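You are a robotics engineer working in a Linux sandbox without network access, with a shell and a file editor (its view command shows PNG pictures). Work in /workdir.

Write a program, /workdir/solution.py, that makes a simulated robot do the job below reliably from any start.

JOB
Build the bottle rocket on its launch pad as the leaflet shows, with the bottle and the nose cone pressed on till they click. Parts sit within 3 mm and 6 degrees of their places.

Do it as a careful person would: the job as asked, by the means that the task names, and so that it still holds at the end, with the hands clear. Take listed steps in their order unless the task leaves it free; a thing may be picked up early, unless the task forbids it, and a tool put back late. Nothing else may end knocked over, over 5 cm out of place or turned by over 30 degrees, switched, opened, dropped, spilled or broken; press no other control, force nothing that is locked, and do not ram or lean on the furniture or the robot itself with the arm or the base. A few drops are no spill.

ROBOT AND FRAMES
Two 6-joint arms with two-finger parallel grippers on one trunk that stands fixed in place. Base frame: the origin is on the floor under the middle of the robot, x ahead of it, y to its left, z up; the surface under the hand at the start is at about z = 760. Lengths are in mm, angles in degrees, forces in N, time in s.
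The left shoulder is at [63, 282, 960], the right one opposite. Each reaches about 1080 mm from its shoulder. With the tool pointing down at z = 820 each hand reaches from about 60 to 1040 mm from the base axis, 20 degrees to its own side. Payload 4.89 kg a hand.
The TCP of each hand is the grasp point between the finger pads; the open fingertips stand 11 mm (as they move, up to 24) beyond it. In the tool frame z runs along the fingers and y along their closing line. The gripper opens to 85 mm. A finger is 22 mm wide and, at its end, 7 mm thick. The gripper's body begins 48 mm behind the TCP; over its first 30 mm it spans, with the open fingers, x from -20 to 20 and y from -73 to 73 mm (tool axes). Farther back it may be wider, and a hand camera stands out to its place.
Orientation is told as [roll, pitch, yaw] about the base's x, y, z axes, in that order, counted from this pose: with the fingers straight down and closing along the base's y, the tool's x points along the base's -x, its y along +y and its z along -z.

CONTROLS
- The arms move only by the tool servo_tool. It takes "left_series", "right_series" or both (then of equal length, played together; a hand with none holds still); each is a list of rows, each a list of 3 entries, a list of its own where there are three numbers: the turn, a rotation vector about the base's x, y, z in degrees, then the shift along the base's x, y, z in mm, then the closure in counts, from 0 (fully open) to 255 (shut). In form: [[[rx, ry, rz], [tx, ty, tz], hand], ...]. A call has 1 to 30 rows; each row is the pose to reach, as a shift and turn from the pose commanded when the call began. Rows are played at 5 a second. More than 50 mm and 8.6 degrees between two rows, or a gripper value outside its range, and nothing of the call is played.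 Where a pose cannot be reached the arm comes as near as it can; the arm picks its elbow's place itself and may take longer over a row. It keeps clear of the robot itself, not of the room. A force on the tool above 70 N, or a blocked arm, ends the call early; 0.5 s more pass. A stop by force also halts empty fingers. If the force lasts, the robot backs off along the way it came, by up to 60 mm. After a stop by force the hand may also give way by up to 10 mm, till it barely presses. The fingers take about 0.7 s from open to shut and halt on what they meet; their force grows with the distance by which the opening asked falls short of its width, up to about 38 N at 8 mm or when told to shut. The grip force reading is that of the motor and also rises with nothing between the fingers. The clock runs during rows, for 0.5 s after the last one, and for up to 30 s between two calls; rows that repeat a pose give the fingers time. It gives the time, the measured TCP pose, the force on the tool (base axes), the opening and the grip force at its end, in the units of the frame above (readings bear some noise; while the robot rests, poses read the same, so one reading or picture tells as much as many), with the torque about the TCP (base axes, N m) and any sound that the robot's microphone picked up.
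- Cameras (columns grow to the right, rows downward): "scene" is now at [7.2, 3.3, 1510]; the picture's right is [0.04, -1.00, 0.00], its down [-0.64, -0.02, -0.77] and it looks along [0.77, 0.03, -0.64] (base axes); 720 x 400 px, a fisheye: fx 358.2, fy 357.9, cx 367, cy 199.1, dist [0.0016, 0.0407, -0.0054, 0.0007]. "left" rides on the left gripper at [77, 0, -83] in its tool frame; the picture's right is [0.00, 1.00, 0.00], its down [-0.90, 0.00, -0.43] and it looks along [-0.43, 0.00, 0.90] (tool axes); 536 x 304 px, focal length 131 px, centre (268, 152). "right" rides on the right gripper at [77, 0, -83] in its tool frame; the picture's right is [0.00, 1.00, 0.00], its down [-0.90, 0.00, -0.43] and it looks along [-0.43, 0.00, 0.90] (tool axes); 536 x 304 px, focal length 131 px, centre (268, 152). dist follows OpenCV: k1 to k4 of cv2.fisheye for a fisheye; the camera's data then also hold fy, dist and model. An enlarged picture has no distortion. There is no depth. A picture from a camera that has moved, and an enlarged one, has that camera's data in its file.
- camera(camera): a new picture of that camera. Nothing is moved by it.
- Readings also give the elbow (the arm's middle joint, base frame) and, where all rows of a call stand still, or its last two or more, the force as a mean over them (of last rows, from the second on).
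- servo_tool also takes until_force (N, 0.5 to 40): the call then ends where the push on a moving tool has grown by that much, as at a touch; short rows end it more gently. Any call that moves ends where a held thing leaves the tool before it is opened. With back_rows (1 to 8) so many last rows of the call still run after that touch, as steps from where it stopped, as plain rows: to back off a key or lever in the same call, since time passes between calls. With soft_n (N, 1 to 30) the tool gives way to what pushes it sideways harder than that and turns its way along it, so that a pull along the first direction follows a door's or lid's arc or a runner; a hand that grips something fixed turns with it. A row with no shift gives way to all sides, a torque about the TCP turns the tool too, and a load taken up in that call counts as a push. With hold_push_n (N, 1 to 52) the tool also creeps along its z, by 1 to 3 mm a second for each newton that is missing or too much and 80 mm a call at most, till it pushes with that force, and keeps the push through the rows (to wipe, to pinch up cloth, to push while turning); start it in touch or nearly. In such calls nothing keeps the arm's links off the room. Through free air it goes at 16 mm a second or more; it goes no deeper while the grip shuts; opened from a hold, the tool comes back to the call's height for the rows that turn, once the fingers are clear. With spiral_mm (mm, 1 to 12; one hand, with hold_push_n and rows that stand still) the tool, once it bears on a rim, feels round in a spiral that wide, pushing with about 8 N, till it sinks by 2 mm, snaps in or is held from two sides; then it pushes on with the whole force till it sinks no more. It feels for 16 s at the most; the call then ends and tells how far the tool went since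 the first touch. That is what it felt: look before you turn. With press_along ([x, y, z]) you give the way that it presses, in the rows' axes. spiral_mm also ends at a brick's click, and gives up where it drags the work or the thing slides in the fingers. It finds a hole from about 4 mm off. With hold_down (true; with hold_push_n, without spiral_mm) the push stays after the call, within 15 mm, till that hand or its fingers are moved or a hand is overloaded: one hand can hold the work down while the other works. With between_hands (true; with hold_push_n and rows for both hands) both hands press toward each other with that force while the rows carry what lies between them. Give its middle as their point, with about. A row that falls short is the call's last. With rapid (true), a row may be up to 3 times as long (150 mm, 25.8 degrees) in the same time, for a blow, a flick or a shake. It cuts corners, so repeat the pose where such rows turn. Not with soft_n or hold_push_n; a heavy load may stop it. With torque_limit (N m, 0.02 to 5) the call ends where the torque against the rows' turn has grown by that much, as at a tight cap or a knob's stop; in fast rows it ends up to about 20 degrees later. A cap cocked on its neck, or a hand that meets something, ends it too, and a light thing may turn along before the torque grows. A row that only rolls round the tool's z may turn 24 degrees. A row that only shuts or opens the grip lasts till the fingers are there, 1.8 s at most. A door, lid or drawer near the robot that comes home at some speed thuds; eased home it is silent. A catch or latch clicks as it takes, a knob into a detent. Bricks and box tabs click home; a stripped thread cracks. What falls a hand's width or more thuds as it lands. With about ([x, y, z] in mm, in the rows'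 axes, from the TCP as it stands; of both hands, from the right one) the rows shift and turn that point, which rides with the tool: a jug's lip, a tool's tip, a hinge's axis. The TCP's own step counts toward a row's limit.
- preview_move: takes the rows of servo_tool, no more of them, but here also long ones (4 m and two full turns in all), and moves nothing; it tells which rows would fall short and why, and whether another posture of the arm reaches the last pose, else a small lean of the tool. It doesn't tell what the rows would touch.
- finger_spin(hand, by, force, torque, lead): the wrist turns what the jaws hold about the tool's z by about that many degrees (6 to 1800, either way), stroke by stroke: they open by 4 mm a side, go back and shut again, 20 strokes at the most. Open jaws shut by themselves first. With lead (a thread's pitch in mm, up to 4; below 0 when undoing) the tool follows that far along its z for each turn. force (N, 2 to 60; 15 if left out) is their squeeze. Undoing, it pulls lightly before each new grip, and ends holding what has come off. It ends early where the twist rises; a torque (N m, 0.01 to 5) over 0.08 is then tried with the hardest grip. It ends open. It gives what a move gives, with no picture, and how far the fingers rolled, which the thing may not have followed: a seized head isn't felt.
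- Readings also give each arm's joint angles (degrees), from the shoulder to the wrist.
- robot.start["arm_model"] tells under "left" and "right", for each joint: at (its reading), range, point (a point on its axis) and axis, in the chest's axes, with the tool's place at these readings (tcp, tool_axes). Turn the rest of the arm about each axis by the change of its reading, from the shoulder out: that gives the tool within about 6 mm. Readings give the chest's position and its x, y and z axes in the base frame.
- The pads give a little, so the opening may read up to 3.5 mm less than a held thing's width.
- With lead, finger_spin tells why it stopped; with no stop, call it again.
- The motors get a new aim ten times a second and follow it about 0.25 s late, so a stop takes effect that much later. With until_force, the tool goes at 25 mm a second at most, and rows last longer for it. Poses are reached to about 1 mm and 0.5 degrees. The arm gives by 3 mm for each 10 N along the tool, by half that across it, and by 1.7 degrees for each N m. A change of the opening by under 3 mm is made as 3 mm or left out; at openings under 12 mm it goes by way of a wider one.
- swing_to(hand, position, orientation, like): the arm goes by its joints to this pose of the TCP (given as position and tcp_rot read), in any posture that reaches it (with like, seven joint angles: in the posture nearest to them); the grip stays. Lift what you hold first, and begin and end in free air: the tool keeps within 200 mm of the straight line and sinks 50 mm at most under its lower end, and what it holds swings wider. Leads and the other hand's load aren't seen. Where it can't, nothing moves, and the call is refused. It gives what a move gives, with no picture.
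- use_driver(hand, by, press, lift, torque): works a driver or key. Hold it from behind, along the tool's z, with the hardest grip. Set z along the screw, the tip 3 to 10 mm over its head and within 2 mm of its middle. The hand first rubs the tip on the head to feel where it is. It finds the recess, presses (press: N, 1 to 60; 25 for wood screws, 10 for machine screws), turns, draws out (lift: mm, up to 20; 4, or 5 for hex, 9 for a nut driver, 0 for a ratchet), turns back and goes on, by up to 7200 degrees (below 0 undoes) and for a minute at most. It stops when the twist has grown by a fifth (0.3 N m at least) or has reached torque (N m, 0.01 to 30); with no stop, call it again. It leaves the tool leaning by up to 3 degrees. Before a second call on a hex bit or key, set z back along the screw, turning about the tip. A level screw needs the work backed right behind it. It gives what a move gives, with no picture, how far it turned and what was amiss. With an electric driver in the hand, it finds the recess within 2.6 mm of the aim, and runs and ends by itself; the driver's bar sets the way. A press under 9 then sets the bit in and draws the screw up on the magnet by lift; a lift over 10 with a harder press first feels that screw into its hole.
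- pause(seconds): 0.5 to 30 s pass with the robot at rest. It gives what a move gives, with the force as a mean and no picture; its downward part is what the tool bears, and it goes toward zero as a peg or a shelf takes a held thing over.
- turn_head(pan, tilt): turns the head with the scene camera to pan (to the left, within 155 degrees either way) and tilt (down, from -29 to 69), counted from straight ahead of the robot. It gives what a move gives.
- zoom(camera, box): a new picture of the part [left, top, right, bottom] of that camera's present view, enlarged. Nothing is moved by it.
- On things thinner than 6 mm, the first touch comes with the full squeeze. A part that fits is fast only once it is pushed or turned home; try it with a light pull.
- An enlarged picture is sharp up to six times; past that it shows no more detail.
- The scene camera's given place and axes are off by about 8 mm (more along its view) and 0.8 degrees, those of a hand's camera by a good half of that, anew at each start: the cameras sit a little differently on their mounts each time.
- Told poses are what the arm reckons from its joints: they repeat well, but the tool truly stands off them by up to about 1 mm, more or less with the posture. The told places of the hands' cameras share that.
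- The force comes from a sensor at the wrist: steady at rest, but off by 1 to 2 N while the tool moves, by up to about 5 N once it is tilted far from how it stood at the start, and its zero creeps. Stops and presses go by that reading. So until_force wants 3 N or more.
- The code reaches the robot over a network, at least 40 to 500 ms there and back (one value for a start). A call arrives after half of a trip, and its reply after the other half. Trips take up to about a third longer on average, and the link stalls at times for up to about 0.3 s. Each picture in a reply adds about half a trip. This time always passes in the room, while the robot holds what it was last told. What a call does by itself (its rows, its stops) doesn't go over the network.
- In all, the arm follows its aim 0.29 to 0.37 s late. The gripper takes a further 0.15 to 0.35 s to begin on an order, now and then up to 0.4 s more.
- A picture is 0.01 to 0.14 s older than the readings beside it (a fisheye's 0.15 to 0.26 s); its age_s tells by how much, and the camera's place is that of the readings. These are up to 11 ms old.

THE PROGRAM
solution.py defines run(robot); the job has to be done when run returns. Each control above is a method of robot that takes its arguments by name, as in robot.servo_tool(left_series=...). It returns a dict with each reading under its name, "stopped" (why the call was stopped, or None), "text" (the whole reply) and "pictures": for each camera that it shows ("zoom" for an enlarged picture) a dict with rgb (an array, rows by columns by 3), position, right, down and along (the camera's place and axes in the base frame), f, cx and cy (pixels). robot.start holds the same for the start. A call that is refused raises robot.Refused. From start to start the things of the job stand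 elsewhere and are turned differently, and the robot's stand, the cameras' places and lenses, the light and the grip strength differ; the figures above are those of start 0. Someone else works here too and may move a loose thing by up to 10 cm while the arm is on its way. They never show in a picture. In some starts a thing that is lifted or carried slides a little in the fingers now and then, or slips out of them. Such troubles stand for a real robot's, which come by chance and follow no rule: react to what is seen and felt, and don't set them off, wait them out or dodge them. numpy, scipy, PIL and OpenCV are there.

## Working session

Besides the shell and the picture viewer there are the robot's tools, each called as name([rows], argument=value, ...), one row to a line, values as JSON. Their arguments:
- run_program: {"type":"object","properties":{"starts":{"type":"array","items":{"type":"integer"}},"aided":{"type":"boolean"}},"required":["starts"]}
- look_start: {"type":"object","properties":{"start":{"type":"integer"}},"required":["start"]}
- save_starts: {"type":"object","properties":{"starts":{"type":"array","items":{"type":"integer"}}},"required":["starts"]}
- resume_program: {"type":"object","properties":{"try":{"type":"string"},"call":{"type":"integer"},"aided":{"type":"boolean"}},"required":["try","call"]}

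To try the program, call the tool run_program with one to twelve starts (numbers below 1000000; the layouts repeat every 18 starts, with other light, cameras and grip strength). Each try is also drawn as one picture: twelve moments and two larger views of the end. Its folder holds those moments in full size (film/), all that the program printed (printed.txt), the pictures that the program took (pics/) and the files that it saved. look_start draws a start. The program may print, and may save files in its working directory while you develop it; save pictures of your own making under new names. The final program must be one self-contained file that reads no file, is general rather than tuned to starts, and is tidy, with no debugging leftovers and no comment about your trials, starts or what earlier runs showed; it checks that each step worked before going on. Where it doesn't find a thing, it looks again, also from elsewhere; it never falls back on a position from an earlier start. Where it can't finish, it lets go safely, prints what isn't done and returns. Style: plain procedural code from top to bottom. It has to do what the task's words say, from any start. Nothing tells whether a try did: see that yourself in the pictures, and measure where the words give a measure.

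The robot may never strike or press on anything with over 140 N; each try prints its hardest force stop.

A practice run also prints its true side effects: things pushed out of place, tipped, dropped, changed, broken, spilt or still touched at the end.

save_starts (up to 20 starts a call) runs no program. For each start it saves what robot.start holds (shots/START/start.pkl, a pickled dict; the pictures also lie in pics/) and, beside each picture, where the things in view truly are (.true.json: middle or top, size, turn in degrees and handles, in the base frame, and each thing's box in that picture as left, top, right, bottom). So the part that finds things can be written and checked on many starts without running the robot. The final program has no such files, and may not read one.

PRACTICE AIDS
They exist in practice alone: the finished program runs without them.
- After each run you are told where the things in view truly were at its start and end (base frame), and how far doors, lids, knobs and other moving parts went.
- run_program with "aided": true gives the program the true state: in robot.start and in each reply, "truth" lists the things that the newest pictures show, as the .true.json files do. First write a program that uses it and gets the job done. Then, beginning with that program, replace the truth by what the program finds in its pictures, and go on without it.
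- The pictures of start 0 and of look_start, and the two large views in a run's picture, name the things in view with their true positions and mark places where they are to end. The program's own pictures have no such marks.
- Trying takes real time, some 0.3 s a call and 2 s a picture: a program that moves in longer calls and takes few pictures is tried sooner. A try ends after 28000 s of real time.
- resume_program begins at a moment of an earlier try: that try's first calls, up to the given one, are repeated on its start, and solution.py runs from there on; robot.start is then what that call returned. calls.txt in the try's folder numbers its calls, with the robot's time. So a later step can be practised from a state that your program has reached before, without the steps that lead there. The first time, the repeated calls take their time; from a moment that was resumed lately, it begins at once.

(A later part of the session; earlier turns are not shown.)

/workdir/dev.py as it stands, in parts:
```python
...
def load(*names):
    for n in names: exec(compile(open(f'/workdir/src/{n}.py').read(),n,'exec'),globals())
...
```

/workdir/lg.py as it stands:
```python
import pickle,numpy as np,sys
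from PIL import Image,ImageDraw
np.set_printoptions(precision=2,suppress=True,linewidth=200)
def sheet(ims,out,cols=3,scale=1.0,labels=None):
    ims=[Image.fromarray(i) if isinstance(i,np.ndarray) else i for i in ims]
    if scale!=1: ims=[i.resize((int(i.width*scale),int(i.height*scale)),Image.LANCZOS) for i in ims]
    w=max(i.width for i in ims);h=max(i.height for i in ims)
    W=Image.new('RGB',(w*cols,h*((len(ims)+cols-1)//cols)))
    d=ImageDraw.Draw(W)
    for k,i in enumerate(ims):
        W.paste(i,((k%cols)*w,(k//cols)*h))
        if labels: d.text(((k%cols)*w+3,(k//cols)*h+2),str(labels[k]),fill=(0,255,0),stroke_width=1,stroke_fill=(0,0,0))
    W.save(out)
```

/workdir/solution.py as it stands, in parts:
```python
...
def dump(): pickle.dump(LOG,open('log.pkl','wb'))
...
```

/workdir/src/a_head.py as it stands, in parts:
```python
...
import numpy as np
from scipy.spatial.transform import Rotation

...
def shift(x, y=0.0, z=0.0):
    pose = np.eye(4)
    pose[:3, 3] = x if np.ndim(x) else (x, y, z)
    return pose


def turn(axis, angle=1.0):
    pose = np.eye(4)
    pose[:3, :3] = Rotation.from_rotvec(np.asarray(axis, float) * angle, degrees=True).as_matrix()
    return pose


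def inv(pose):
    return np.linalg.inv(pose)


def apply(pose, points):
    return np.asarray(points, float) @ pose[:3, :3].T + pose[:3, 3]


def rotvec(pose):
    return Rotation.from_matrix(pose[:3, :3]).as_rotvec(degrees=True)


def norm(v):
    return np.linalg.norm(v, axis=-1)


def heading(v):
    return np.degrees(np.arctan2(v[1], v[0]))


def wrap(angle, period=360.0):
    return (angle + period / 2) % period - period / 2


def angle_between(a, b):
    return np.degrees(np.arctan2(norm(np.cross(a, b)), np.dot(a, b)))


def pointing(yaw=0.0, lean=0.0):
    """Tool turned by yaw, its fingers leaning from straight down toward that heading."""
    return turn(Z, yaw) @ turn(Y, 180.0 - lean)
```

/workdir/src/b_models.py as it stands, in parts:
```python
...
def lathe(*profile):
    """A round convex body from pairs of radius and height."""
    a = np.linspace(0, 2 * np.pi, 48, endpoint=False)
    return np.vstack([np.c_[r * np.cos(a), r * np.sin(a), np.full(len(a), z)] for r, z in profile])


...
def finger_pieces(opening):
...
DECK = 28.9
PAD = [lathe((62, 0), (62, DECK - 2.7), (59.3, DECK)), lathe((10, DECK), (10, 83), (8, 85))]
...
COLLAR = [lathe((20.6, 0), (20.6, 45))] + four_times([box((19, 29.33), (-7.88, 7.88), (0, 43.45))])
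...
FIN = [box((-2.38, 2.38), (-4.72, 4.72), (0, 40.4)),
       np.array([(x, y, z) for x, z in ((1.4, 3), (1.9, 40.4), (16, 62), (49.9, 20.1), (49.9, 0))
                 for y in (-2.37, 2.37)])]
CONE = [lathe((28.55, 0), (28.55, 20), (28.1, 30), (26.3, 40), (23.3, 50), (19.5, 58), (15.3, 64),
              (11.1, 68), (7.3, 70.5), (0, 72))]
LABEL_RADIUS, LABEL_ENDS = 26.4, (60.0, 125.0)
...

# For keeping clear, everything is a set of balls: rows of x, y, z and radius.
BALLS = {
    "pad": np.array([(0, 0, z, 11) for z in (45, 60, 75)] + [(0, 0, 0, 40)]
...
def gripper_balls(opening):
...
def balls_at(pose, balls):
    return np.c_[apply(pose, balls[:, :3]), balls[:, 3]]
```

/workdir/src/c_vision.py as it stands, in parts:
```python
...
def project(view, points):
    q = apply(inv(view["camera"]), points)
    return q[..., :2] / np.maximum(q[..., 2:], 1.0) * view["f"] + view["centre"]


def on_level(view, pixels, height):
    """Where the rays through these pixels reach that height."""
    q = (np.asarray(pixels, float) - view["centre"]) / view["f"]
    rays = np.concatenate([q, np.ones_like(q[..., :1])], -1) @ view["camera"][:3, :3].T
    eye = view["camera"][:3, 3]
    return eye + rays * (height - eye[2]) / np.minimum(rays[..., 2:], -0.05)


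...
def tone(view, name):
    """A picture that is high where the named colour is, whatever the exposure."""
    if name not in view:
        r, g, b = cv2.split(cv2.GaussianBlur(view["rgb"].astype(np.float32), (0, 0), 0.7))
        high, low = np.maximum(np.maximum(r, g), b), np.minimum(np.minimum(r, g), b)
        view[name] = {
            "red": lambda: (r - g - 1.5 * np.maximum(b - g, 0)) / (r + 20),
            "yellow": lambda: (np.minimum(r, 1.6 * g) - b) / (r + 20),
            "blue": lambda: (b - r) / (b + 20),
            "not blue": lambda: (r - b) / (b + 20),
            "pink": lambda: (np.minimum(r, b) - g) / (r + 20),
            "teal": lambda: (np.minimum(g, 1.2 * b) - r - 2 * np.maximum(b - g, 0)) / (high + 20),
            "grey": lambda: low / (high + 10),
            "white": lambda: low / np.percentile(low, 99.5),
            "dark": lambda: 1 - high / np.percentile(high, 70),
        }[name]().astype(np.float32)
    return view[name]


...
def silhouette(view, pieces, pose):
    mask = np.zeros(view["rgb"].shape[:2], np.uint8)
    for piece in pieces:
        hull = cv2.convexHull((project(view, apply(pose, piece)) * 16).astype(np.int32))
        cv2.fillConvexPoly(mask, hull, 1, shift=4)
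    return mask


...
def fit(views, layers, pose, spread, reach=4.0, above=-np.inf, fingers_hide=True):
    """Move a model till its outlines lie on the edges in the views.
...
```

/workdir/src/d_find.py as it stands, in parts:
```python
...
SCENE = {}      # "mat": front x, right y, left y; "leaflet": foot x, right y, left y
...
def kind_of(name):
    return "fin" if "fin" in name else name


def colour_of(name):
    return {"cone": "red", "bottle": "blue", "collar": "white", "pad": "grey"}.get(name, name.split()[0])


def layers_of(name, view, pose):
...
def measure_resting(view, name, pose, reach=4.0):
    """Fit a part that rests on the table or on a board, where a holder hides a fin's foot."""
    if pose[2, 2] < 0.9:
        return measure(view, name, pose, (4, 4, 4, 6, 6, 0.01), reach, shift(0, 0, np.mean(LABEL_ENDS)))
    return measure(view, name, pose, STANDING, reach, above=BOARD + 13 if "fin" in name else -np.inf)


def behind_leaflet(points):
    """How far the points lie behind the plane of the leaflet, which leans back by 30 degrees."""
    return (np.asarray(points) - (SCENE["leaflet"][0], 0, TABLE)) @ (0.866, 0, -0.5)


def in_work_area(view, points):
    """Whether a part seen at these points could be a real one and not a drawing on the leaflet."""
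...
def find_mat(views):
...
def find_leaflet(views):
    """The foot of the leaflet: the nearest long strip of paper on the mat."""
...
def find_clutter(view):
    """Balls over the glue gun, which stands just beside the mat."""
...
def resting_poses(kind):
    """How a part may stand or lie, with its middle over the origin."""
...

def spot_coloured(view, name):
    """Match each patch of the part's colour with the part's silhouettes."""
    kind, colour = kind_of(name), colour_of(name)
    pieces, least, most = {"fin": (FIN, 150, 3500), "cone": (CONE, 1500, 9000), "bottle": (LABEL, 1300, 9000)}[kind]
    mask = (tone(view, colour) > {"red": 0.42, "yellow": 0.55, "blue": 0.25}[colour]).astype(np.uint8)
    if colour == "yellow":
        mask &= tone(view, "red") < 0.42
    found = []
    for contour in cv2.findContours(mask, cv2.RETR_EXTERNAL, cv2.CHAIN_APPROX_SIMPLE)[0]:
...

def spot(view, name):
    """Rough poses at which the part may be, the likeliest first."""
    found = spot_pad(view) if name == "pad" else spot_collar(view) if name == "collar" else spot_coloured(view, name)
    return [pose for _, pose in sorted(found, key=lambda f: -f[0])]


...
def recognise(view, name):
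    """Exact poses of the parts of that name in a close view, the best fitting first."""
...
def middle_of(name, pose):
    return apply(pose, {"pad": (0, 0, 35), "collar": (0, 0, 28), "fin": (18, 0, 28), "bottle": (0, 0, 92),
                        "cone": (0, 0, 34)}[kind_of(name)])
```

View /workdir/o.png

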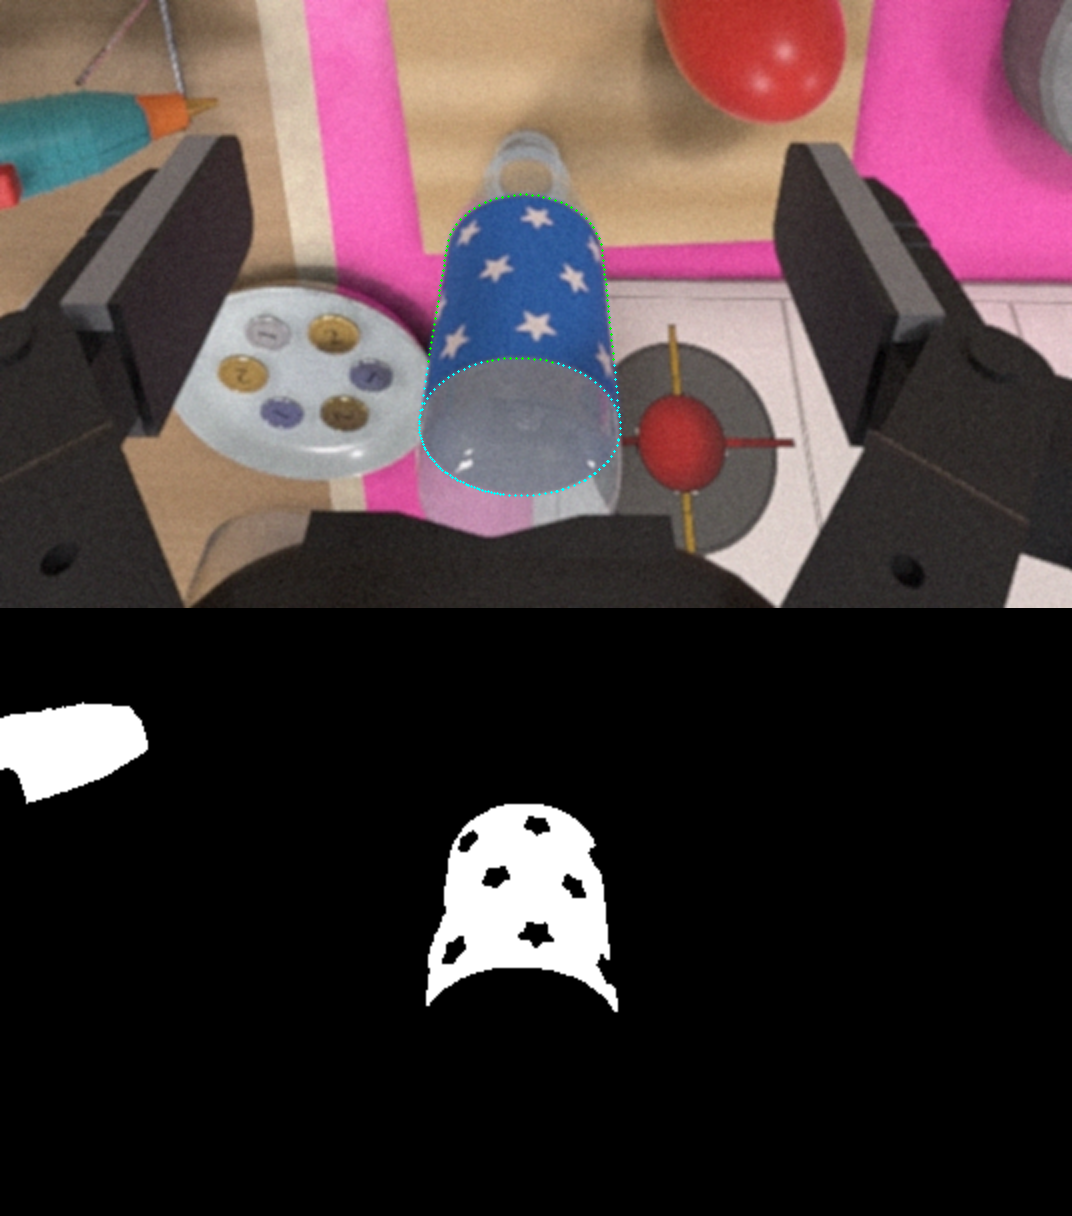

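```bash
cd /workdir && python - <<'E'
s=open('src/c_vision.py').read()
s=s.replace('''            "blue": lambda: (b - r) / (b + 20),
            "not blue": lambda: (r - b) / (b + 20),''','''            "blue": lambda: np.maximum((b - np.maximum(r, g)) / (b + 20), -0.1),
            "not blue": lambda: -tone(view, "blue"),''')
open('src/c_vision.py','w').write(s)
s=open('src/d_find.py').read()
a=s.index('def spot_coloured'); b=s.index('def spot(')
s=s[:a]+'''def coloured_area(view, name, pose):
    """The pixels that show the part's colour if it is at that pose."""
    masks = [silhouette(view, pieces, pose) for pieces, _ in layers_of(name, view, pose)]
    return masks[0] & (sum(masks[1:]) == 0)


def colour_mask(view, name):
    colour = colour_of(name)
    mask = tone(view, colour) > {"red": 0.42, "yellow": 0.55, "blue": 0.2}[colour]
    return (mask & (tone(view, "red") < 0.42) if colour == "yellow" else mask).astype(np.uint8)


def centroid(mask):
    moments = cv2.moments(mask, True)
    return np.array([moments["m10"], moments["m01"]]) / max(moments["m00"], 1)


def spot_coloured(view, name):
    """Match each patch of the part's colour with the part's silhouettes."""
    kind, mask, found = kind_of(name), colour_mask(view, name), []
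    least, most = {"fin": (150, 6000), "cone": (1500, 15000), "bottle": (500, 15000)}[kind]
    for contour in cv2.findContours(mask, cv2.RETR_EXTERNAL, cv2.CHAIN_APPROX_SIMPLE)[0]:
        if cv2.contourArea(contour) < 20:
            continue
        patch = cv2.drawContours(np.zeros_like(mask), [contour], 0, 1, -1)
        middle = centroid(patch)
        depth = apply(inv(view["camera"]), on_level(view, middle, TABLE + 40))[2]
        if not least < patch.sum() * (depth / view["f"]) ** 2 < most:
            continue
        matches = []
        for rest in resting_poses(kind):
            centre = middle_of(name, rest)
            seen_at = on_level(view, middle, centre[2])
            if in_work_area(view, seen_at):
                pose = shift(seen_at - centre) @ rest
                pose = shift(seen_at - on_level(view, centroid(coloured_area(view, name, pose)), centre[2])) @ pose
                model = coloured_area(view, name, pose)
                matches.append((np.count_nonzero(model & patch) / np.count_nonzero(model | patch), pose))
        found += [m for m in sorted(matches, key=lambda m: -m[0])[:3] if m[0] > 0.45]
    return found


'''+s[b:]
open('src/d_find.py','w').write(s)
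E
python t6.py | grep -E "bottle|cone"
cat > src/e_arms.py <<'E'
# ---------------------------------------------------------------- moving the arms

SIDE = {"left": 1, "right": -1}
READINGS = {}
CLOSURE = {"left": 0, "right": 0}
LOOSE = {}      # name: poses of the parts that are still to be taken
BUILT = {}      # name: pose of the pad and of each part on it
HELD = {}       # hand: name of the part and its pose in the tool frame
CLUTTER = []    # balls over other things


def call(robot, control, **arguments):
    reply = getattr(robot, control)(**arguments)
    READINGS.update(reply)
    return reply


def tool_pose(hand):
    pose = shift(READINGS[hand + "_position"])
    pose[:3, :3] = Rotation.from_euler("xyz", READINGS[hand + "_tcp_rot"], degrees=True).as_matrix()
    return pose @ pointing()


def opening_of(hand):
    return READINGS[hand + "_grip_width"]


def raised(pose, height):
    return shift(0, 0, height) @ pose


def arm_at(hand, pose):
    """For a tool pose: the reach that is left over, the last joint's angle, and balls round the wrist."""
    side, axis = SIDE[hand], pose[:3, 2]
    base = np.array([60, 420 * side, 960.0])
    wrist = pose[:3, 3] - 242 * axis - base
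    swing = np.arctan2(wrist[1], wrist[0]) + side * np.arcsin(134 / max(norm(wrist[:2]), 134))
    across = np.array([-np.sin(swing), np.cos(swing), 0])
    link = np.cross(axis, across)
    knuckle = wrist - 100 * link / max(norm(link), 0.01)
    forearm = knuckle - across * (knuckle @ across)
    roll = -side * np.degrees(np.arctan2(link @ pose[:3, 1], -link @ pose[:3, 0]))
    spare = min(817.2 - norm(forearm), norm(forearm) - 280, 5 * (175 - abs(roll)), 200 * (norm(link) - 0.4))
    return spare, roll, np.c_[base + [wrist, knuckle, forearm], (60, 65, 65)]


def obstacles(without=None):
    """Balls over everything that stands on the table, but for the part at that pose."""
    parts = [(name, pose) for name in LOOSE for pose in LOOSE[name]] + list(BUILT.items())
    return np.vstack([np.zeros((0, 4))] + CLUTTER
                     + [balls_at(pose, BALLS[kind_of(name)]) for name, pose in parts if pose is not without])


def hand_balls(hand):
    balls = gripper_balls(opening_of(hand))
    if hand in HELD:
        name, held = HELD[hand]
        balls = np.vstack([balls, balls_at(held, BALLS[kind_of(name)])])
    return balls


def room(hand, pose, balls, others):
    """The reach that is left over at a tool pose, and the least gap between the arm and the room."""
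    spare, _, wrist = arm_at(hand, pose)
    balls = np.vstack([balls_at(pose, balls), wrist])
    points, radii = balls[:, :3], balls[:, 3]
    gaps = [points[:, 2] - radii - TABLE]
    if "leaflet" in SCENE:
        _, right, left = SCENE["leaflet"]
        outside = np.c_[-behind_leaflet(points), right - points[:, 1], points[:, 1] - left, points[:, 2] - TABLE - 270]
        gaps.append(norm(np.maximum(outside, 0)) + np.minimum(outside.max(1), 0) - radii)
    if len(others):
        gaps.append((cdist(points, others[:, :3]) - others[:, 3]).min(1) - radii)
    return spare, np.concatenate(gaps).min()


def between(hand, a, b, step=30.0):
    """Poses along the straight way from a to b, turning so that the last joint stays in its range."""
    axis = np.cross(a[:3, 2], b[:3, 2])
    swing = axis / max(norm(axis), 1e-9) * angle_between(a[:3, 2], b[:3, 2])
    shortest = heading((inv(turn(swing) @ a) @ b)[:3, 0])
    for twist in (shortest, shortest - np.copysign(360, shortest)):
        count = int(np.ceil(max(norm(b[:3, 3] - a[:3, 3]) / step, np.hypot(norm(swing), twist) / 7, 1)))
        poses = []
        for part in np.arange(1, count + 1) / count:
            poses.append(turn(swing, part) @ a @ turn(Z, twist * part))
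            poses[-1][:3, 3] = a[:3, 3] + (b[:3, 3] - a[:3, 3]) * part
        if abs(np.diff([arm_at(hand, pose)[1] for pose in [a] + poses])).max() < 180:
            break
    return poses


def play(robot, hand, poses, **options):
    """Take the tool through the poses and let it settle. Returns why it stopped early, or None."""
    poses, stopped = list(poses) + poses[-1:], None
    while poses and not stopped:
        here = tool_pose(hand)
        count = next((k for k, pose in enumerate(poses[:30]) if k and norm(rotvec(pose @ inv(here))) > 165), 30)
        rows = [[rotvec(pose @ inv(here)).tolist(), (pose[:3, 3] - here[:3, 3]).tolist(), CLOSURE[hand]]
                for pose in poses[:count]]
        stopped = call(robot, "servo_tool", **{hand + "_series": rows}, **options)["stopped"]
        poses = poses[count:]
    return stopped


def move(robot, hand, goal, step=30.0, **options):
    return play(robot, hand, between(hand, tool_pose(hand), goal, step), **options)


def set_opening(robot, hand, opening):
    closure = int(np.clip((85.3 - opening) / 0.3345, 0, 255))
    if closure != CLOSURE[hand]:
        CLOSURE[hand] = closure
        play(robot, hand, [tool_pose(hand)] * 4)


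def overhead(hand, pose, height):
    """The pose raised to that height and drawn in till the arm reaches it."""
    pose = raised(pose, max(height - pose[2, 3], 0))
    inward = np.array([60 - pose[0, 3], 420 * SIDE[hand] - pose[1, 3], 0])
    poses = [shift(inward / norm(inward) * distance) @ pose for distance in range(0, 200, 10)]
    return next((p for p in poses if arm_at(hand, p)[0] > 20), pose)


def travel(robot, hand, goal):
    """Go to the goal by the lowest way that keeps clear. Returns why it stopped early, or None."""
    start, balls, others = tool_pose(hand), hand_balls(hand), obstacles()
    ends = [room(hand, pose, balls, others)[1] for pose in (start, goal)]
    routes = [[]]
    for height, back in itertools.product((0, 30, 70, 120, 180), (0, 70, 160)):
        top = max(start[2, 3], goal[2, 3]) + height
        first, last = (overhead(hand, shift(-back) @ pose, top) for pose in (start, goal))
        routes += [[first], [last], [first, last]]
        if back:
            routes.append([overhead(hand, start, top), first, last, overhead(hand, goal, top)])
    routes.sort(key=lambda route: norm(np.diff([p[:3, 3] for p in [start, *route, goal]], axis=0)).sum())
    best, best_slack = None, -np.inf
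    for route in routes:
        legs = list(zip([start] + route, route + [goal]))
        slack = 0.0
        for pose in (pose for a, b in legs for pose in between(hand, a, b, 12)):
            spare, gap = room(hand, pose, balls, others)
            wanted = min(20, *(end - 2 + 0.2 * norm(pose[:3, 3] - p[:3, 3]) for end, p in zip(ends, (start, goal))))
            slack = min(slack, spare, gap - wanted)
            if slack <= best_slack:
                break
        if slack > best_slack:
            best, best_slack = legs, slack
        if slack == 0:
            break
    if best_slack < -18:
        return "no clear way"
    return play(robot, hand, [pose for a, b in best for pose in between(hand, a, b)])


def park(robot, hand):
    return travel(robot, hand, shift(520, 330 * SIDE[hand], 1000) @ pointing())


E
cat > src/f_look.py <<'E'
# ---------------------------------------------------------------- looking

MOUNTS = {"left": MOUNT, "right": MOUNT}


def view_of(hand, picture):
    tool = shift(READINGS[hand + "_position"])
    axes = np.c_[picture["right"], picture["down"], picture["along"]]
    tool[:3, :3] = Rotation.from_matrix(axes).as_matrix() @ MOUNT[:3, :3].T
    return {"rgb": picture["rgb"], "f": picture["f"], "centre": np.array([picture["cx"], picture["cy"]]) - 0.5,
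            "tool": tool, "camera": tool @ MOUNTS[hand], "opening": opening_of(hand)}


def look(robot, hand, point, span):
    """An enlarged picture about the point, which shows that many mm of its surroundings."""
    whole = view_of(hand, robot.start["pictures"][hand])
    whole["camera"] = tool_pose(hand) @ MOUNTS[hand]
    size = np.array(whole["rgb"].shape[1::-1], float)
    depth = apply(inv(whole["camera"]), point)[2]
    half = size / 2 / np.clip(size[1] * depth / whole["f"] / span, 1, 6)
    middle = np.clip(project(whole, point), half, size - half)
    box = np.r_[np.maximum(middle - half, 0), np.minimum(middle + half, size)]
    return view_of(hand, call(robot, "zoom", camera=hand, box=box.tolist())["pictures"]["zoom"])


def calibrate(robot, hand):
    """Find how the camera sits on its mount from a picture of the open fingers."""
    view = look(robot, hand, apply(tool_pose(hand), (5, 0, 0)), 77)
    fingers = [apply(inv(MOUNT), piece) for piece in finger_pieces(view["opening"])]
    fitted, share = fit([view], [(fingers, "dark")], view["camera"], (3, 3, 5, 0.35, 0.35, 0.35), 8, fingers_hide=False)
    if share > 0.6:
        MOUNTS[hand] = MOUNT @ inv(fitted) @ view["camera"]
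    return share > 0.6


def go_to_see(robot, hand, point, distance, yaw=0.0, tilt=20.0):
    """Bring the camera that far from the point, looking as nearly as it can along that yaw and tilt."""
    balls, others, options = hand_balls(hand), obstacles(), []
    for turned, tilted, off_axis, farther in itertools.product(
            (0, -25, 25, -50, 50), (0, -12, 12, 24, 36), (15, 0, 25), (0, 40, 90)):
        sight = pointing(yaw + turned, tilt + tilted)[:3, 2]
        pose = pointing(yaw + turned, tilt + tilted - off_axis)
        pose[:3, 3] = point - sight * (distance + farther) - apply(pose, MOUNT[:3, 3])
        options.append((abs(turned) / 2 + abs(tilted) + abs(off_axis - 15) / 3 + farther / 4, pose))
    for _, pose in sorted(options, key=lambda option: option[0]):
        spare, gap = room(hand, pose, balls, others)
        if spare > 15 and gap > 25 and not travel(robot, hand, pose):
            return True
    return False


def survey(robot, hand, across, yaw=0.0):
    """A wide view of the mat, at that share of its width from the right."""
    front, right, left = SCENE["mat"]
    point = np.array([front + 60, right + across * (left - right), BOARD])
    go_to_see(robot, hand, point, 340, yaw, 15)
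    return look(robot, hand, point, 500)


def is_built_in(name, pose):
    return any(kind_of(name) == kind_of(other) and norm(middle_of(name, pose) - middle_of(name, place)) < 12
               for other, place in BUILT.items() if other != "pad")


def scan(robot, hand, wide, names):
    """Enlarge what looks like these parts in the wide view, and note where they are."""
    close_views = []
    for name in names:
        found = []
        for rough in spot(wide, name):
            middle = middle_of(name, rough)
            if len(found) >= LOOSE_COUNT[name]:
                break
            if is_built_in(name, rough) or any(norm(middle - middle_of(name, pose)) < 30 for pose in found):
                continue
            view = next((v for point, v in close_views if norm(point - middle) < 45), None)
            if view is None:
                view = look(robot, hand, middle, 150 if "fin" in name else 170)
                close_views.append((middle, view))
            for pose in recognise(view, name):
                if not is_built_in(name, pose) and all(norm(middle_of(name, pose) - middle_of(name, q)) > 25 for q in found):
                    found.append(pose)
        if found:
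            LOOSE[name] = found[:LOOSE_COUNT[name]]


E
sed -i 's/^from scipy.spatial.transform import Rotation/from scipy.spatial.distance import cdist\nfrom scipy.spatial.transform import Rotation/' src/a_head.py
```

```text
  s cone [3, 1] 0.0
  s bottle [1, 1, 3] 0.0
   bottle [[1.0, -0.7, -0.1, 0.0]] 0.1 0.65
   bottle [[0.4, 3.6, -4.8, 0.0]] 0.1 0.59
   bottle [[1.0, -0.9, -0.5, 0.0]] 0.1 0.54
   cone [[0.3, -0.4, 0.2, 0.0]] 0.0 
  s cone [3, 1] 0.0
  s bottle [0, 5, 5] 0.0
   bottle [[-0.1, 0.4, -0.6, 0.0]] 0.1 0.7
   bottle [[-0.5, 0.2, -1.0, 0.0]] 0.1 0.58
   bottle [[-0.3, 0.2, -0.2, 0.0]] 0.1 0.72
   cone [[-1.0, 0.4, 0.5, 0.0]] 0.0 
  s cone [4, 1] 0.0
  s bottle [2, 35, 35] 0.0
   bottle [[0.9, -0.2, 0.3, 0.0]] 0.1 0.42
   cone [[0.5, 0.4, 0.1, 0.0]] 0.0 
  s cone [2, 2] 0.0
  s bottle [3, 4, 3] 0.0
   bottle [[-1.4, 1.0, -0.6, 0.0]] 0.1 0.7
   bottle [[-1.3, 0.6, -1.1, 0.0]] 0.1 0.62
   bottle [[-0.6, 0.2, -1.2, 0.0]] 0.1 0.65
   cone [[-1.4, 0.6, -0.4, 0.0]] 0.0 
```

```bash
cd /workdir && cat >> src/f_look.py <<'E'
def search(robot, hand, name):
    """Look for the loose parts of that name, from one place after another."""
    LOOSE.pop(name, None)
    near = 0.5 + 0.24 * SIDE[hand]
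    for across, yaw in ((near, 0), (0.5, -25 * SIDE[hand]), (near + 0.15 * SIDE[hand], 25 * SIDE[hand])):
        scan(robot, hand, survey(robot, hand, across, yaw), [name])
        if name in LOOSE:
            return True
    return False


def get_bearings(robot):
    """Calibrate the hand cameras, then find the mat, the leaflet and the parts."""
    views = []
    for hand in SIDE:
        park(robot, hand)
        set_opening(robot, hand, 85)
        if not (calibrate(robot, hand) or calibrate(robot, hand)):
            print(f"The {hand} camera could not be calibrated.")
        views.append(look(robot, hand, apply(tool_pose(hand), (0, 0, 100)), 1000))
    SCENE["mat"] = find_mat(views)
    if SCENE["mat"] is None:
        return False
    views = {}
    for hand in ("right", "left"):
        views[hand] = survey(robot, hand, 0.5 + 0.24 * SIDE[hand])
        CLUTTER.append(find_clutter(views[hand]))
    SCENE["leaflet"] = find_leaflet(views.values())
    if SCENE["leaflet"] is None:
        return False
    scan(robot, "left", views["left"], ["pad", "collar", "red fin", "yellow fin"])
    scan(robot, "right", views["right"], ["bottle", "cone"])
    park(robot, "right")
    if "pad" not in LOOSE and not search(robot, "left", "pad"):
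        return False
    BUILT["pad"] = LOOSE.pop("pad")[0]
    return True


E
sed -i 's/LOOSE_COUNT\[name\]/(2 if "fin" in name else 1)/g' src/f_look.py
cat > src/g_build.py <<'E'
# ---------------------------------------------------------------- taking a part

# Each step: the hand, what the part goes on, and its place on that.
STEPS = {
    "collar": ("left", "pad", shift(0, 0, DECK)),
    "red fin on the right": ("left", "collar", turn(Z, -90) @ shift(24, 0, 3)),
    "red fin on the left": ("left", "collar", turn(Z, 90) @ shift(24, 0, 3)),
    "yellow fin at the back": ("left", "collar", shift(24, 0, 3)),
    "yellow fin in front": ("left", "collar", turn(Z, 180) @ shift(24, 0, 3)),
    "bottle": ("right", "collar", shift(0, 0, 24)),
    "cone": ("right", "bottle", shift(0, 0, 127)),
}
TURNS = {"collar": range(0, 360, 90), "fin": [0], "bottle": range(0, 360, 10), "cone": range(0, 360, 15)}
WIDTH = {"collar": 58.7, "fin": 4.7, "bottle": 52.8, "cone": 57.1}
DEPTH = {"collar": 56.1, "fin": 40.5, "bottle": 32.0, "cone": 20.0}     # how far a part slides on
PUSH = {"collar": 8.0, "fin": 12.0, "bottle": 34.0, "cone": 34.0}
STAND_OFF = 85.0


def part_of(step):
    return " ".join(step.split()[:2])


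def place_of(step):
    _, base, place = STEPS[step]
    return (shift(BUILT["pad"][:3, 3]) if base == "pad" else BUILT[base]) @ place


def grips_for(kind):
    """Tool poses in the part's frame, each with a cost."""
    if kind == "collar":
        return [(lean / 6, shift(0, 0, 36) @ pointing(0, lean)) for lean in (0, 12, 24, 34)]
    if kind == "fin":
        return [(abs(lean) / 6, shift(x, 0, 45) @ pointing(0, lean))
                for x, lean in ((21, 0), (21, 12), (21, 24), (21, 34), (26, -12))]
    if kind == "cone":
        return [(abs(lean - 25) / 6, shift(0, 0, z) @ pointing(0, lean)) for z, lean in ((31, 12), (28, 25), (26, 37), (24, 48))]
    return [(abs(lean - 62) / 5 + abs(z - 102) / 8, shift(0, 0, z) @ pointing(0, lean) @ shift(0, 0, -9))
            for lean in (50, 60, 70, 78) for z in (74, 88, 102, 116, 128) if lean > 50 or z > 104]


def merit(hand, poses, balls, others):
    """How well the arm fits at all these tool poses; minus infinity if it does not."""
    spare, gap = np.min([room(hand, pose, balls, others) for pose in poses], axis=0)
    return min(spare, 35) / 2 + min(gap, 4) * 4 + min(gap, 12) if spare > 3 and gap > -5 else -np.inf


def best_turn(hand, step, held):
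    """The merit of the best turn of the part about its place, and that turn."""
    kind, others = kind_of(step), obstacles()
    balls = gripper_balls(WIDTH[kind] + 6)
    options = []
    for angle in TURNS[kind]:
        tool = place_of(step) @ turn(Z, angle) @ inv(held)
        ease = merit(hand, [tool, raised(tool, DEPTH[kind] + 30)], balls, others)
        options.append((ease - abs(arm_at(hand, tool)[1]) / 30, angle))
    return max(options)


def choose_grip(hand, step):
    """The loose part to take and the tool's pose on it, or None."""
    kind, options = kind_of(step), []
    balls = gripper_balls(WIDTH[kind] + 18)
    for cost, grip in grips_for(kind):
        at_place = best_turn(hand, step, inv(grip))[0]
        for pose in LOOSE[part_of(step)] if at_place > -np.inf else []:
            others = obstacles(without=pose)
            for angle in TURNS[kind]:
                tool = pose @ turn(Z, angle) @ grip
                if tool[2, 2] < -0.15:
                    way = [tool, tool @ shift(0, 0, -30), tool @ shift(0, 0, -STAND_OFF), raised(tool, 60)]
                    ease = merit(hand, way, balls, others) - abs(arm_at(hand, tool)[1]) / 40 - 20 * abs(tool[2, 1])
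                    options.append((ease + at_place - cost, pose, angle, grip))
    best = max(options, key=lambda option: option[0], default=[-np.inf])
    return best[1:] if best[0] > -np.inf else None


def see_again(robot, hand, name, pose):
    """The part's pose from a close picture, or None if it is no longer there."""
    view = look(robot, hand, middle_of(name, pose), 120)
    pose, share = measure_resting(view, name, pose)
    return pose if share > 0.55 else None


def holds(hand, kind):
    return max(WIDTH[kind] - 5, 1.0) < opening_of(hand) < WIDTH[kind] + 3


def take(robot, hand, step):
    name, kind = part_of(step), kind_of(step)
    if not LOOSE.get(name) and not search(robot, hand, name):
        return False
    choice = choose_grip(hand, step)
    if choice is None:
        LOOSE.pop(name)
        return False
    noted, angle, grip = choice
    pose = noted @ turn(Z, angle)
    set_opening(robot, hand, WIDTH[kind] + 18)
    if travel(robot, hand, pose @ grip @ shift(0, 0, -STAND_OFF)):
        return False
    pose = see_again(robot, hand, name, pose)
    if pose is None:
        LOOSE.pop(name)
        return False
    move(robot, hand, pose @ grip @ shift(0, 0, -STAND_OFF + 15))
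    blocked = move(robot, hand, pose @ grip, 5, until_force=5)
    pose = None if blocked else see_again(robot, hand, name, pose)
    if pose is not None:
        move(robot, hand, pose @ grip, 2, until_force=5)
        set_opening(robot, hand, 0)
    if pose is None or not holds(hand, kind):
        set_opening(robot, hand, WIDTH[kind] + 18)
        move(robot, hand, tool_pose(hand) @ shift(0, 0, -STAND_OFF))
        LOOSE.pop(name)
        return False
    LOOSE[name] = [other for other in LOOSE[name] if other is not noted]
    HELD[hand] = (name, inv(grip))
    move(robot, hand, raised(tool_pose(hand), 25), 5)
    move(robot, hand, raised(tool_pose(hand), 35), 12)
    return holds(hand, kind)


# ---------------------------------------------------------------- setting a part in its place

def measure_held(robot, hand):
    """Note how the part sits in the fingers now."""
    name, held = HELD[hand]
    pose = tool_pose(hand) @ held
    view = look(robot, hand, middle_of(name, pose), {"fin": 65, "collar": 80}.get(kind_of(name), 110))
    pose, share = measure(view, name, view["tool"] @ held, (3, 0.5, 3, 0.7, 5, 0.7), 4, inv(held))
    if share > 0.5:
        HELD[hand] = (name, inv(view["tool"]) @ pose)
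    return share > 0.5


def look_past_held(robot, hand, point, span):
    view = look(robot, hand, point, span)
    if hand in HELD:
        name, held = HELD[hand]
        covered = silhouette(view, SHAPES[kind_of(name)], view["tool"] @ held)
        view["covered"] = cv2.dilate(covered, np.ones((9, 9)))
    return view


def measure_base(robot, hand, base):
    """Note where the part stands that the next one goes on; the rest of the rocket goes with it."""
    view = look_past_held(robot, hand, middle_of(base, BUILT[base]), {"pad": 150, "collar": 80, "bottle": 120}[base])
    pose, share = measure(view, base, BUILT[base], (3, 3, 0.7, 0.3, 0.3, 6), 3)
    if share > 0.5:
        BUILT[base] = pose
    return share > 0.5


def line_up(robot, hand, step, angle, gap):
    """Bring the held part over its place, that far from its first touch."""
    kind = kind_of(step)
    if not (measure_held(robot, hand) and measure_base(robot, hand, STEPS[step][1])):
        return None
    seat = place_of(step) @ turn(Z, angle) @ inv(HELD[hand][1])
    error = norm((tool_pose(hand) @ HELD[hand][1] - place_of(step))[:2, 3])
    move(robot, hand, raised(seat, DEPTH[kind] + gap), 10)
    return seat, error


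def set_in(robot, hand, step):
    kind = kind_of(step)
    angle = best_turn(hand, step, HELD[hand][1])[1]
    seat = place_of(step) @ turn(Z, angle) @ inv(HELD[hand][1])
    if travel(robot, hand, raised(seat, DEPTH[kind] + 28)):
        return False
    for _ in range(3):
        lined = line_up(robot, hand, step, angle, 5)
        if lined is None:
            return False
        seat, error = lined
        if _ and error < 0.6:
            break
    if move(robot, hand, raised(seat, DEPTH[kind] - 7), 0.8, until_force=5):
        move(robot, hand, raised(tool_pose(hand), 10), 5)
        return False
    move(robot, hand, raised(seat, 5), 3, until_force=10)
    move(robot, hand, raised(seat, -20), 1, until_force=PUSH[kind])
    call(robot, "pause", seconds=0.5)
    move(robot, hand, raised(tool_pose(hand), max(0, READINGS[hand + "_force"][2] - 3) * 0.2), 3)
    BUILT[step] = place_of(step) @ turn(Z, angle if kind != "collar" else 0)
    del HELD[hand]
    set_opening(robot, hand, WIDTH[kind] + 18)
    move(robot, hand, tool_pose(hand) @ shift(0, 0, -70), 10)
    return True


def run(robot):
    READINGS.update(robot.start)
    if not get_bearings(robot):
        print("Nothing is built: the mat, the leaflet or the launch pad was not found.")
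        return
    for step, (hand, _, _) in STEPS.items():
        park(robot, "left" if hand == "right" else "right") if step == "bottle" else None
        for _ in range(4):
            if hand not in HELD and not take(robot, hand, step):
                HELD.pop(hand, None)
                continue
            if set_in(robot, hand, step):
                break
        else:
            print("Not done:", step)
            return
    park(robot, "right")
E
python - <<'E'
s=open('/workdir/src/b_models.py').read()
s=s.replace('''
# For keeping clear''','''BOTTLE = [lathe((14, 0), (14, 25)), lathe((14, 25), (LABEL_RADIUS, 52), (LABEL_RADIUS, 147))]
SHAPES = {"pad": PAD, "collar": COLLAR, "fin": FIN, "bottle": BOTTLE, "cone": CONE}

# For keeping clear''')
open('/workdir/src/b_models.py','w').write(s)
E
cat > tail.py <<'E'


# ================= dev only
import pickle as _pk, time as _tm, traceback as _tb
np.set_printoptions(precision=1, suppress=True, linewidth=220)
_LOG = []; _N = [0]; _TR = {}; _VIEWS = []
def _p(p): return np.r_[p[:3, 3], heading(p[:3, 0]), angle_between(p[:3, 2], Z)]
_call = call
def call(robot, control, **a):
    r = _call(robot, control, **a); _N[0] += 1
    if r.get('truth'): _TR['t'] = r['truth']
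    if control in ('servo_tool', 'pause'):
        h = 'left' if 'left_series' in a else 'right' if 'right_series' in a else _TR.get('h', 'left'); _TR['h'] = h
        o = {k: v for k, v in a.items() if 'series' not in k}
        extra = {k: v for k, v in r.items() if not k.startswith(('left_', 'right_', 'chest', 'head')) and k not in ('pictures', 'text', 'truth', 'stopped', 'time_s') and v}
        print(f"  #{_N[0]} t{r.get('time_s')} {h[0]} n{len(a.get(h+'_series', []))} {o or ''} p{r[h+'_position']} r{r[h+'_tcp_rot']} F{r[h+'_force']} w{r[h+'_grip_width']}", r['stopped'] or '', extra or '')
        _LOG.append(r['text'])
    return r
_look = look
def look(robot, hand, point, span):
    v = _look(robot, hand, point, span); v['n'] = _N[0]; v['hand'] = hand; v['truth'] = _TR.get('t'); v['fits'] = []; _VIEWS.append(v); return v
_TN = {'pad': 'launch pad', 'collar': 'fin collar', 'fin': 'rocket fin', 'cone': 'nose cone', 'bottle': 'rocket bottle'}
_CEN = {'pad': (0, 0, 42.5), 'collar': (0, 0, 22.5), 'fin': (24.1, 0, 31), 'cone': (0, 0, 36), 'bottle': (0, 0, 73.5)}
def _err(v, name, pose):
    k = kind_of(name); c = apply(pose, _CEN[k]); T = [t for t in v.get('truth') or [] if t['name'] == _TN[k]]
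    if not T: return ''
    t = min(T, key=lambda t: norm(c - t['centre']))
    return f"err{np.r_[c - t['centre'], wrap(heading(pose[:3, 0]) - t['yaw'], 90) if k in ('fin', 'collar') else 0]} tilt{t.get('tilt')}"
_measure = measure; _Q = [0]
def measure(view, name, pose, *a, **k):
    p, s = _measure(view, name, pose, *a, **k)
    if not _Q[0]:
        print(f"    see#{view.get('n')} {name} {_p(p)} moved{(p - pose)[:3, 3]} share {s:.2f} {_err(view, name, p)}")
        view['fits'].append((name, pose, p, s))
    return p, s
_recognise = recognise
def recognise(view, name):
    _Q[0] += 1; r = _recognise(view, name); _Q[0] -= 1
    print(f"    rec#{view.get('n')} {name}", *[f"{_p(p)} {_err(view, name, p)}" for p in r])
    view['fits'] += [(name, p, p, 1) for p in r]
    return r
def _trace(n, show=lambda r: r):
    f = globals()[n]
    def g(*a, **k):
        r = f(*a, **k); print(n.upper(), *[x for x in a if isinstance(x, (str, int, float))], '->', show(r)); return r
    globals()[n] = g
for _n in _TRACE:
    if _n in globals(): _trace(_n)
_trace('choose_grip', lambda r: r and (r[1], r[2][:3, 3], round(angle_between(r[2][:3, 2], -Z))))
_travel = travel
def travel(*a, **k):
    r = _travel(*a, **k)
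    if r: print('TRAVEL', r)
    return r
_run = run
def run(robot):
    try: _run(robot)
    except Exception: print(_tb.format_exc())
    keep = ('rgb', 'f', 'centre', 'tool', 'camera', 'opening', 'n', 'hand', 'truth', 'fits', 'covered')
    _pk.dump(dict(views=[{k: v[k] for k in keep if k in v} for v in _VIEWS], texts=_LOG, scene=SCENE, built=BUILT, loose=LOOSE, mounts=MOUNTS), open('log.pkl', 'wb'))
    print('\n' * 40 + 'END', list(BUILT)[-1:], _N[0])
E
cat > mk.sh <<'E'
#!/bin/bash
cd /workdir
cat src/*.py > solution.py
if [ "$1" != final ]; then echo "_TRACE=['take','set_in','search','get_bearings','calibrate','check','recover']" >> solution.py; cat tail.py >> solution.py; fi
python -m py_compile solution.py && wc -l solution.py
E
chmod +x mk.sh; ./mk.sh
cat > t8.py <<'E'
from dev import *
import dev,json,time
load('d_find','e_arms','f_look','g_build'); from dev import *
def truth(s):
    seen={}
    for c in ['scene','left','right']:
        for t in json.load(open(f'shots/{s}/pics/000_{c}.true.json'))['things']: seen[(t['name'],tuple(t.get('centre',[])))]=t
    return list(seen.values())
for s in range(18):
    st=pickle.load(open(f'shots/{s}/start.pkl','rb')); READINGS.update(st); T=truth(s)
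    LOOSE.clear();BUILT.clear();SCENE.clear();CLUTTER.clear()
    V=[view_of(h,st['pictures'][h]) for h in SIDE]
    SCENE['mat']=m=find_mat(V); SCENE['leaflet']=(m[0]+198,m[1]+70,m[1]+506); CLUTTER.extend(find_clutter(v) for v in V)
    g=lambda n:[t for t in T if t['name']==n]
    BUILT['pad']=shift(*g('launch pad')[0]['centre'][:2],760)
    t=g('fin collar')[0]; LOOSE['collar']=[shift(t['centre'])@turn(Z,t['yaw'])@shift(0,0,-22.5)]
    F=[shift(t['centre'])@turn(Z,t['yaw'])@shift(-24.1,0,-31) for t in sorted(g('rocket fin'),key=lambda t:t['centre'][1])]
    LOOSE['yellow fin']=F[::2]; LOOSE['red fin']=F[1::2]
    LOOSE['cone']=[shift(g('nose cone')[0]['centre'])@shift(0,0,-36)]
    t=g('rocket bottle')[0]
    out=[]
    bs=[shift(t['centre'])@turn(Z,t['yaw']+f)@turn(Y,88)@shift(0,0,-73.5) for f in (0,180)] if t['tilt']>45 else [shift(t['centre'])@shift(0,0,-73.5)]
    LOOSE['bottle']=bs[:1]; t0=time.time()
    for step,(hand,_,_) in STEPS.items():
      for b in (bs if step=='bottle' else [0]):
        if step=='bottle': LOOSE['bottle']=[b]; BUILT.pop('bottle',None)
        c=choose_grip(hand,step)
        if c is None: out.append(step+' NONE'); BUILT[step]=place_of(step); continue
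        pose,a,grip=c; k=kind_of(step); tool=pose@turn(Z,a)@grip
        r1=room(hand,tool,gripper_balls(WIDTH[k]+18),obstacles(pose)); LOOSE[part_of(step)]=[p for p in LOOSE[part_of(step)] if p is not pose]
        _,a2=best_turn(hand,step,inv(grip)); t2=place_of(step)@turn(Z,a2)@grip
        r2=room(hand,t2,gripper_balls(WIDTH[k]+6),obstacles()); r3=arm_at(hand,raised(t2,DEPTH[k]+28))[0]
        out.append(f"{k[:3]} L{angle_between(grip[:3,2],-Z):.0f}"+(f"z{grip[2,3]:.0f}" if k=='bottle' else '')+f" {r1[0]:.0f}/{r1[1]:.0f} {min(r2[0],r3):.0f}/{r2[1]:.0f}")
        BUILT[step]=place_of(step)
    print(s,' | '.join(out),round(time.time()-t0,1))
E
python t8.py
```

```text
1086 solution.py
0 col L12 117/16 65/17 | fin L24 120/-1 43/7 | fin L0 78/-0 34/4 | fin L24 120/29 69/7 | fin L0 66/30 56/4 | bot L78z104 36/-2 120/39 | bot L50z122 20/12 120/63 | con L25 120/20 40/5 0.8
1 col L12 120/29 76/17 | fin L12 120/-1 33/7 | fin L0 59/-1 46/4 | fin L12 119/29 37/7 | fin L0 48/30 61/4 | bot L78z76 58/20 120/16 | bot L70z77 115/12 120/22 | con L25 120/20 60/5 0.8
2 col L0 120/30 120/18 | fin L12 120/4 116/6 | fin L12 120/3 116/6 | fin L12 120/29 120/7 | fin L12 120/29 64/7 | bot L60z132 105/15 120/76 | bot L70z105 88/27 120/51 | con L25 120/20 120/5 0.9
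3 col L12 120/29 72/17 | fin L12 120/-1 32/7 | fin L0 83/-0 48/4 | fin L12 120/29 35/7 | fin L0 68/26 65/4 | bot L70z77 115/16 120/22 | bot L78z104 72/20 120/39 | con L25 120/20 120/5 0.9
4 col L0 120/30 80/18 | fin L12 76/3 29/6 | fin L12 53/3 116/6 | fin L12 120/29 89/7 | fin L12 120/29 64/7 | bot L60z106 119/26 120/49 | con L25 120/20 120/5 0.7
5 col L0 120/30 115/18 | fin L12 112/4 70/6 | fin L12 120/4 116/6 | fin L12 120/29 120/7 | fin L12 120/29 44/7 | bot L60z106 120/33 120/51 | con L25 120/20 96/5 0.7
6 col L12 119/17 56/17 | fin L24 120/-2 37/7 | fin L0 85/-1 27/4 | fin L24 120/29 61/7 | fin L0 57/30 49/4 | bot L70z105 76/23 120/49 | bot L78z104 117/16 120/39 | con L25 120/20 57/5 0.9
7 col L0 120/30 54/18 | fin L12 70/3 11/6 | fin L12 61/3 91/6 | fin L12 120/29 64/7 | fin L12 120/29 43/7 | bot L60z120 113/16 119/63 | bot L70z91 92/13 119/36 | con L25 120/20 54/5 0.8
8 col L0 120/21 120/18 | fin L12 120/3 61/6 | fin L12 120/3 116/6 | fin L12 120/29 119/7 | fin L0 120/30 119/4 | bot L70z91 115/13 120/36 | bot L78z76 120/12 120/16 | con L25 120/20 120/5 0.9
9 col L0 120/30 67/18 | fin L12 70/4 19/6 | fin L12 60/4 109/6 | fin L12 120/29 77/7 | fin L12 120/29 58/7 | bot L78z76 101/10 119/16 | bot L78z76 57/15 119/16 | con L25 120/20 98/5 0.9
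10 col L0 120/30 55/18 | fin L0 107/-0 31/4 | fin L0 83/-0 79/4 | fin L12 120/29 64/7 | fin L0 68/30 93/4 | bot L70z91 114/13 120/36 | bot L78z76 119/12 120/16 | con L25 120/20 120/5 0.9
11 col L0 120/30 113/18 | fin L12 120/4 70/6 | fin L12 108/3 116/6 | fin L12 120/29 120/7 | fin L12 98/13 47/6 | bot L70z91 74/17 120/37 | bot L78z76 64/19 120/16 | con L25 120/20 78/5 0.9
12 col L12 120/29 32/17 | fin L34 119/-1 39/7 | fin L0 30/-0 9/4 | fin L24 119/29 36/7 | yellow fin in front NONE | bottle NONE | bot L60z92 31/12 119/36 | con L25 120/20 110/5 0.8
13 col L0 120/30 79/18 | fin L12 108/4 22/6 | fin L12 89/4 116/6 | fin L12 120/29 89/7 | fin L0 120/30 96/4 | bot L78z76 74/20 120/16 | bot L70z105 118/15 120/49 | con L25 120/20 120/5 0.9
14 col L0 120/17 50/18 | fin L12 120/-1 57/7 | fin L0 84/-1 74/4 | fin L12 120/29 59/7 | fin L12 120/29 41/7 | bot L78z76 118/10 120/16 | bot L78z90 61/26 120/30 | con L25 120/20 120/5 0.9
15 col L0 120/30 120/18 | fin L12 120/3 78/6 | fin L12 120/3 116/6 | fin L12 120/29 119/7 | fin L12 120/28 77/7 | bot L70z105 92/12 119/49 | bot L70z91 115/17 119/36 | con L25 120/20 120/5 0.9
16 col L0 120/30 120/18 | fin L12 112/4 110/6 | fin L12 120/4 116/6 | fin L12 120/29 120/7 | fin L12 120/29 39/7 | bot L70z91 118/13 120/37 | bot L78z104 64/20 120/44 | con L25 120/20 106/5 0.9
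17 col L12 120/29 70/17 | fin L24 120/-1 51/7 | fin L0 63/-0 41/4 | fin L24 120/29 74/7 | fin L0 51/30 62/4 | bot L78z104 70/24 120/39 | bot L78z104 117/11 120/39 | con L25 120/20 65/5 0.9
```

```bash
cd /workdir && sed -i 's/shift(x, 0, 45) @ pointing(0, lean))/shift(x, 0, 48) @ pointing(0, lean))/' src/g_build.py && ./mk.sh
```

```text
1086 solution.py
```

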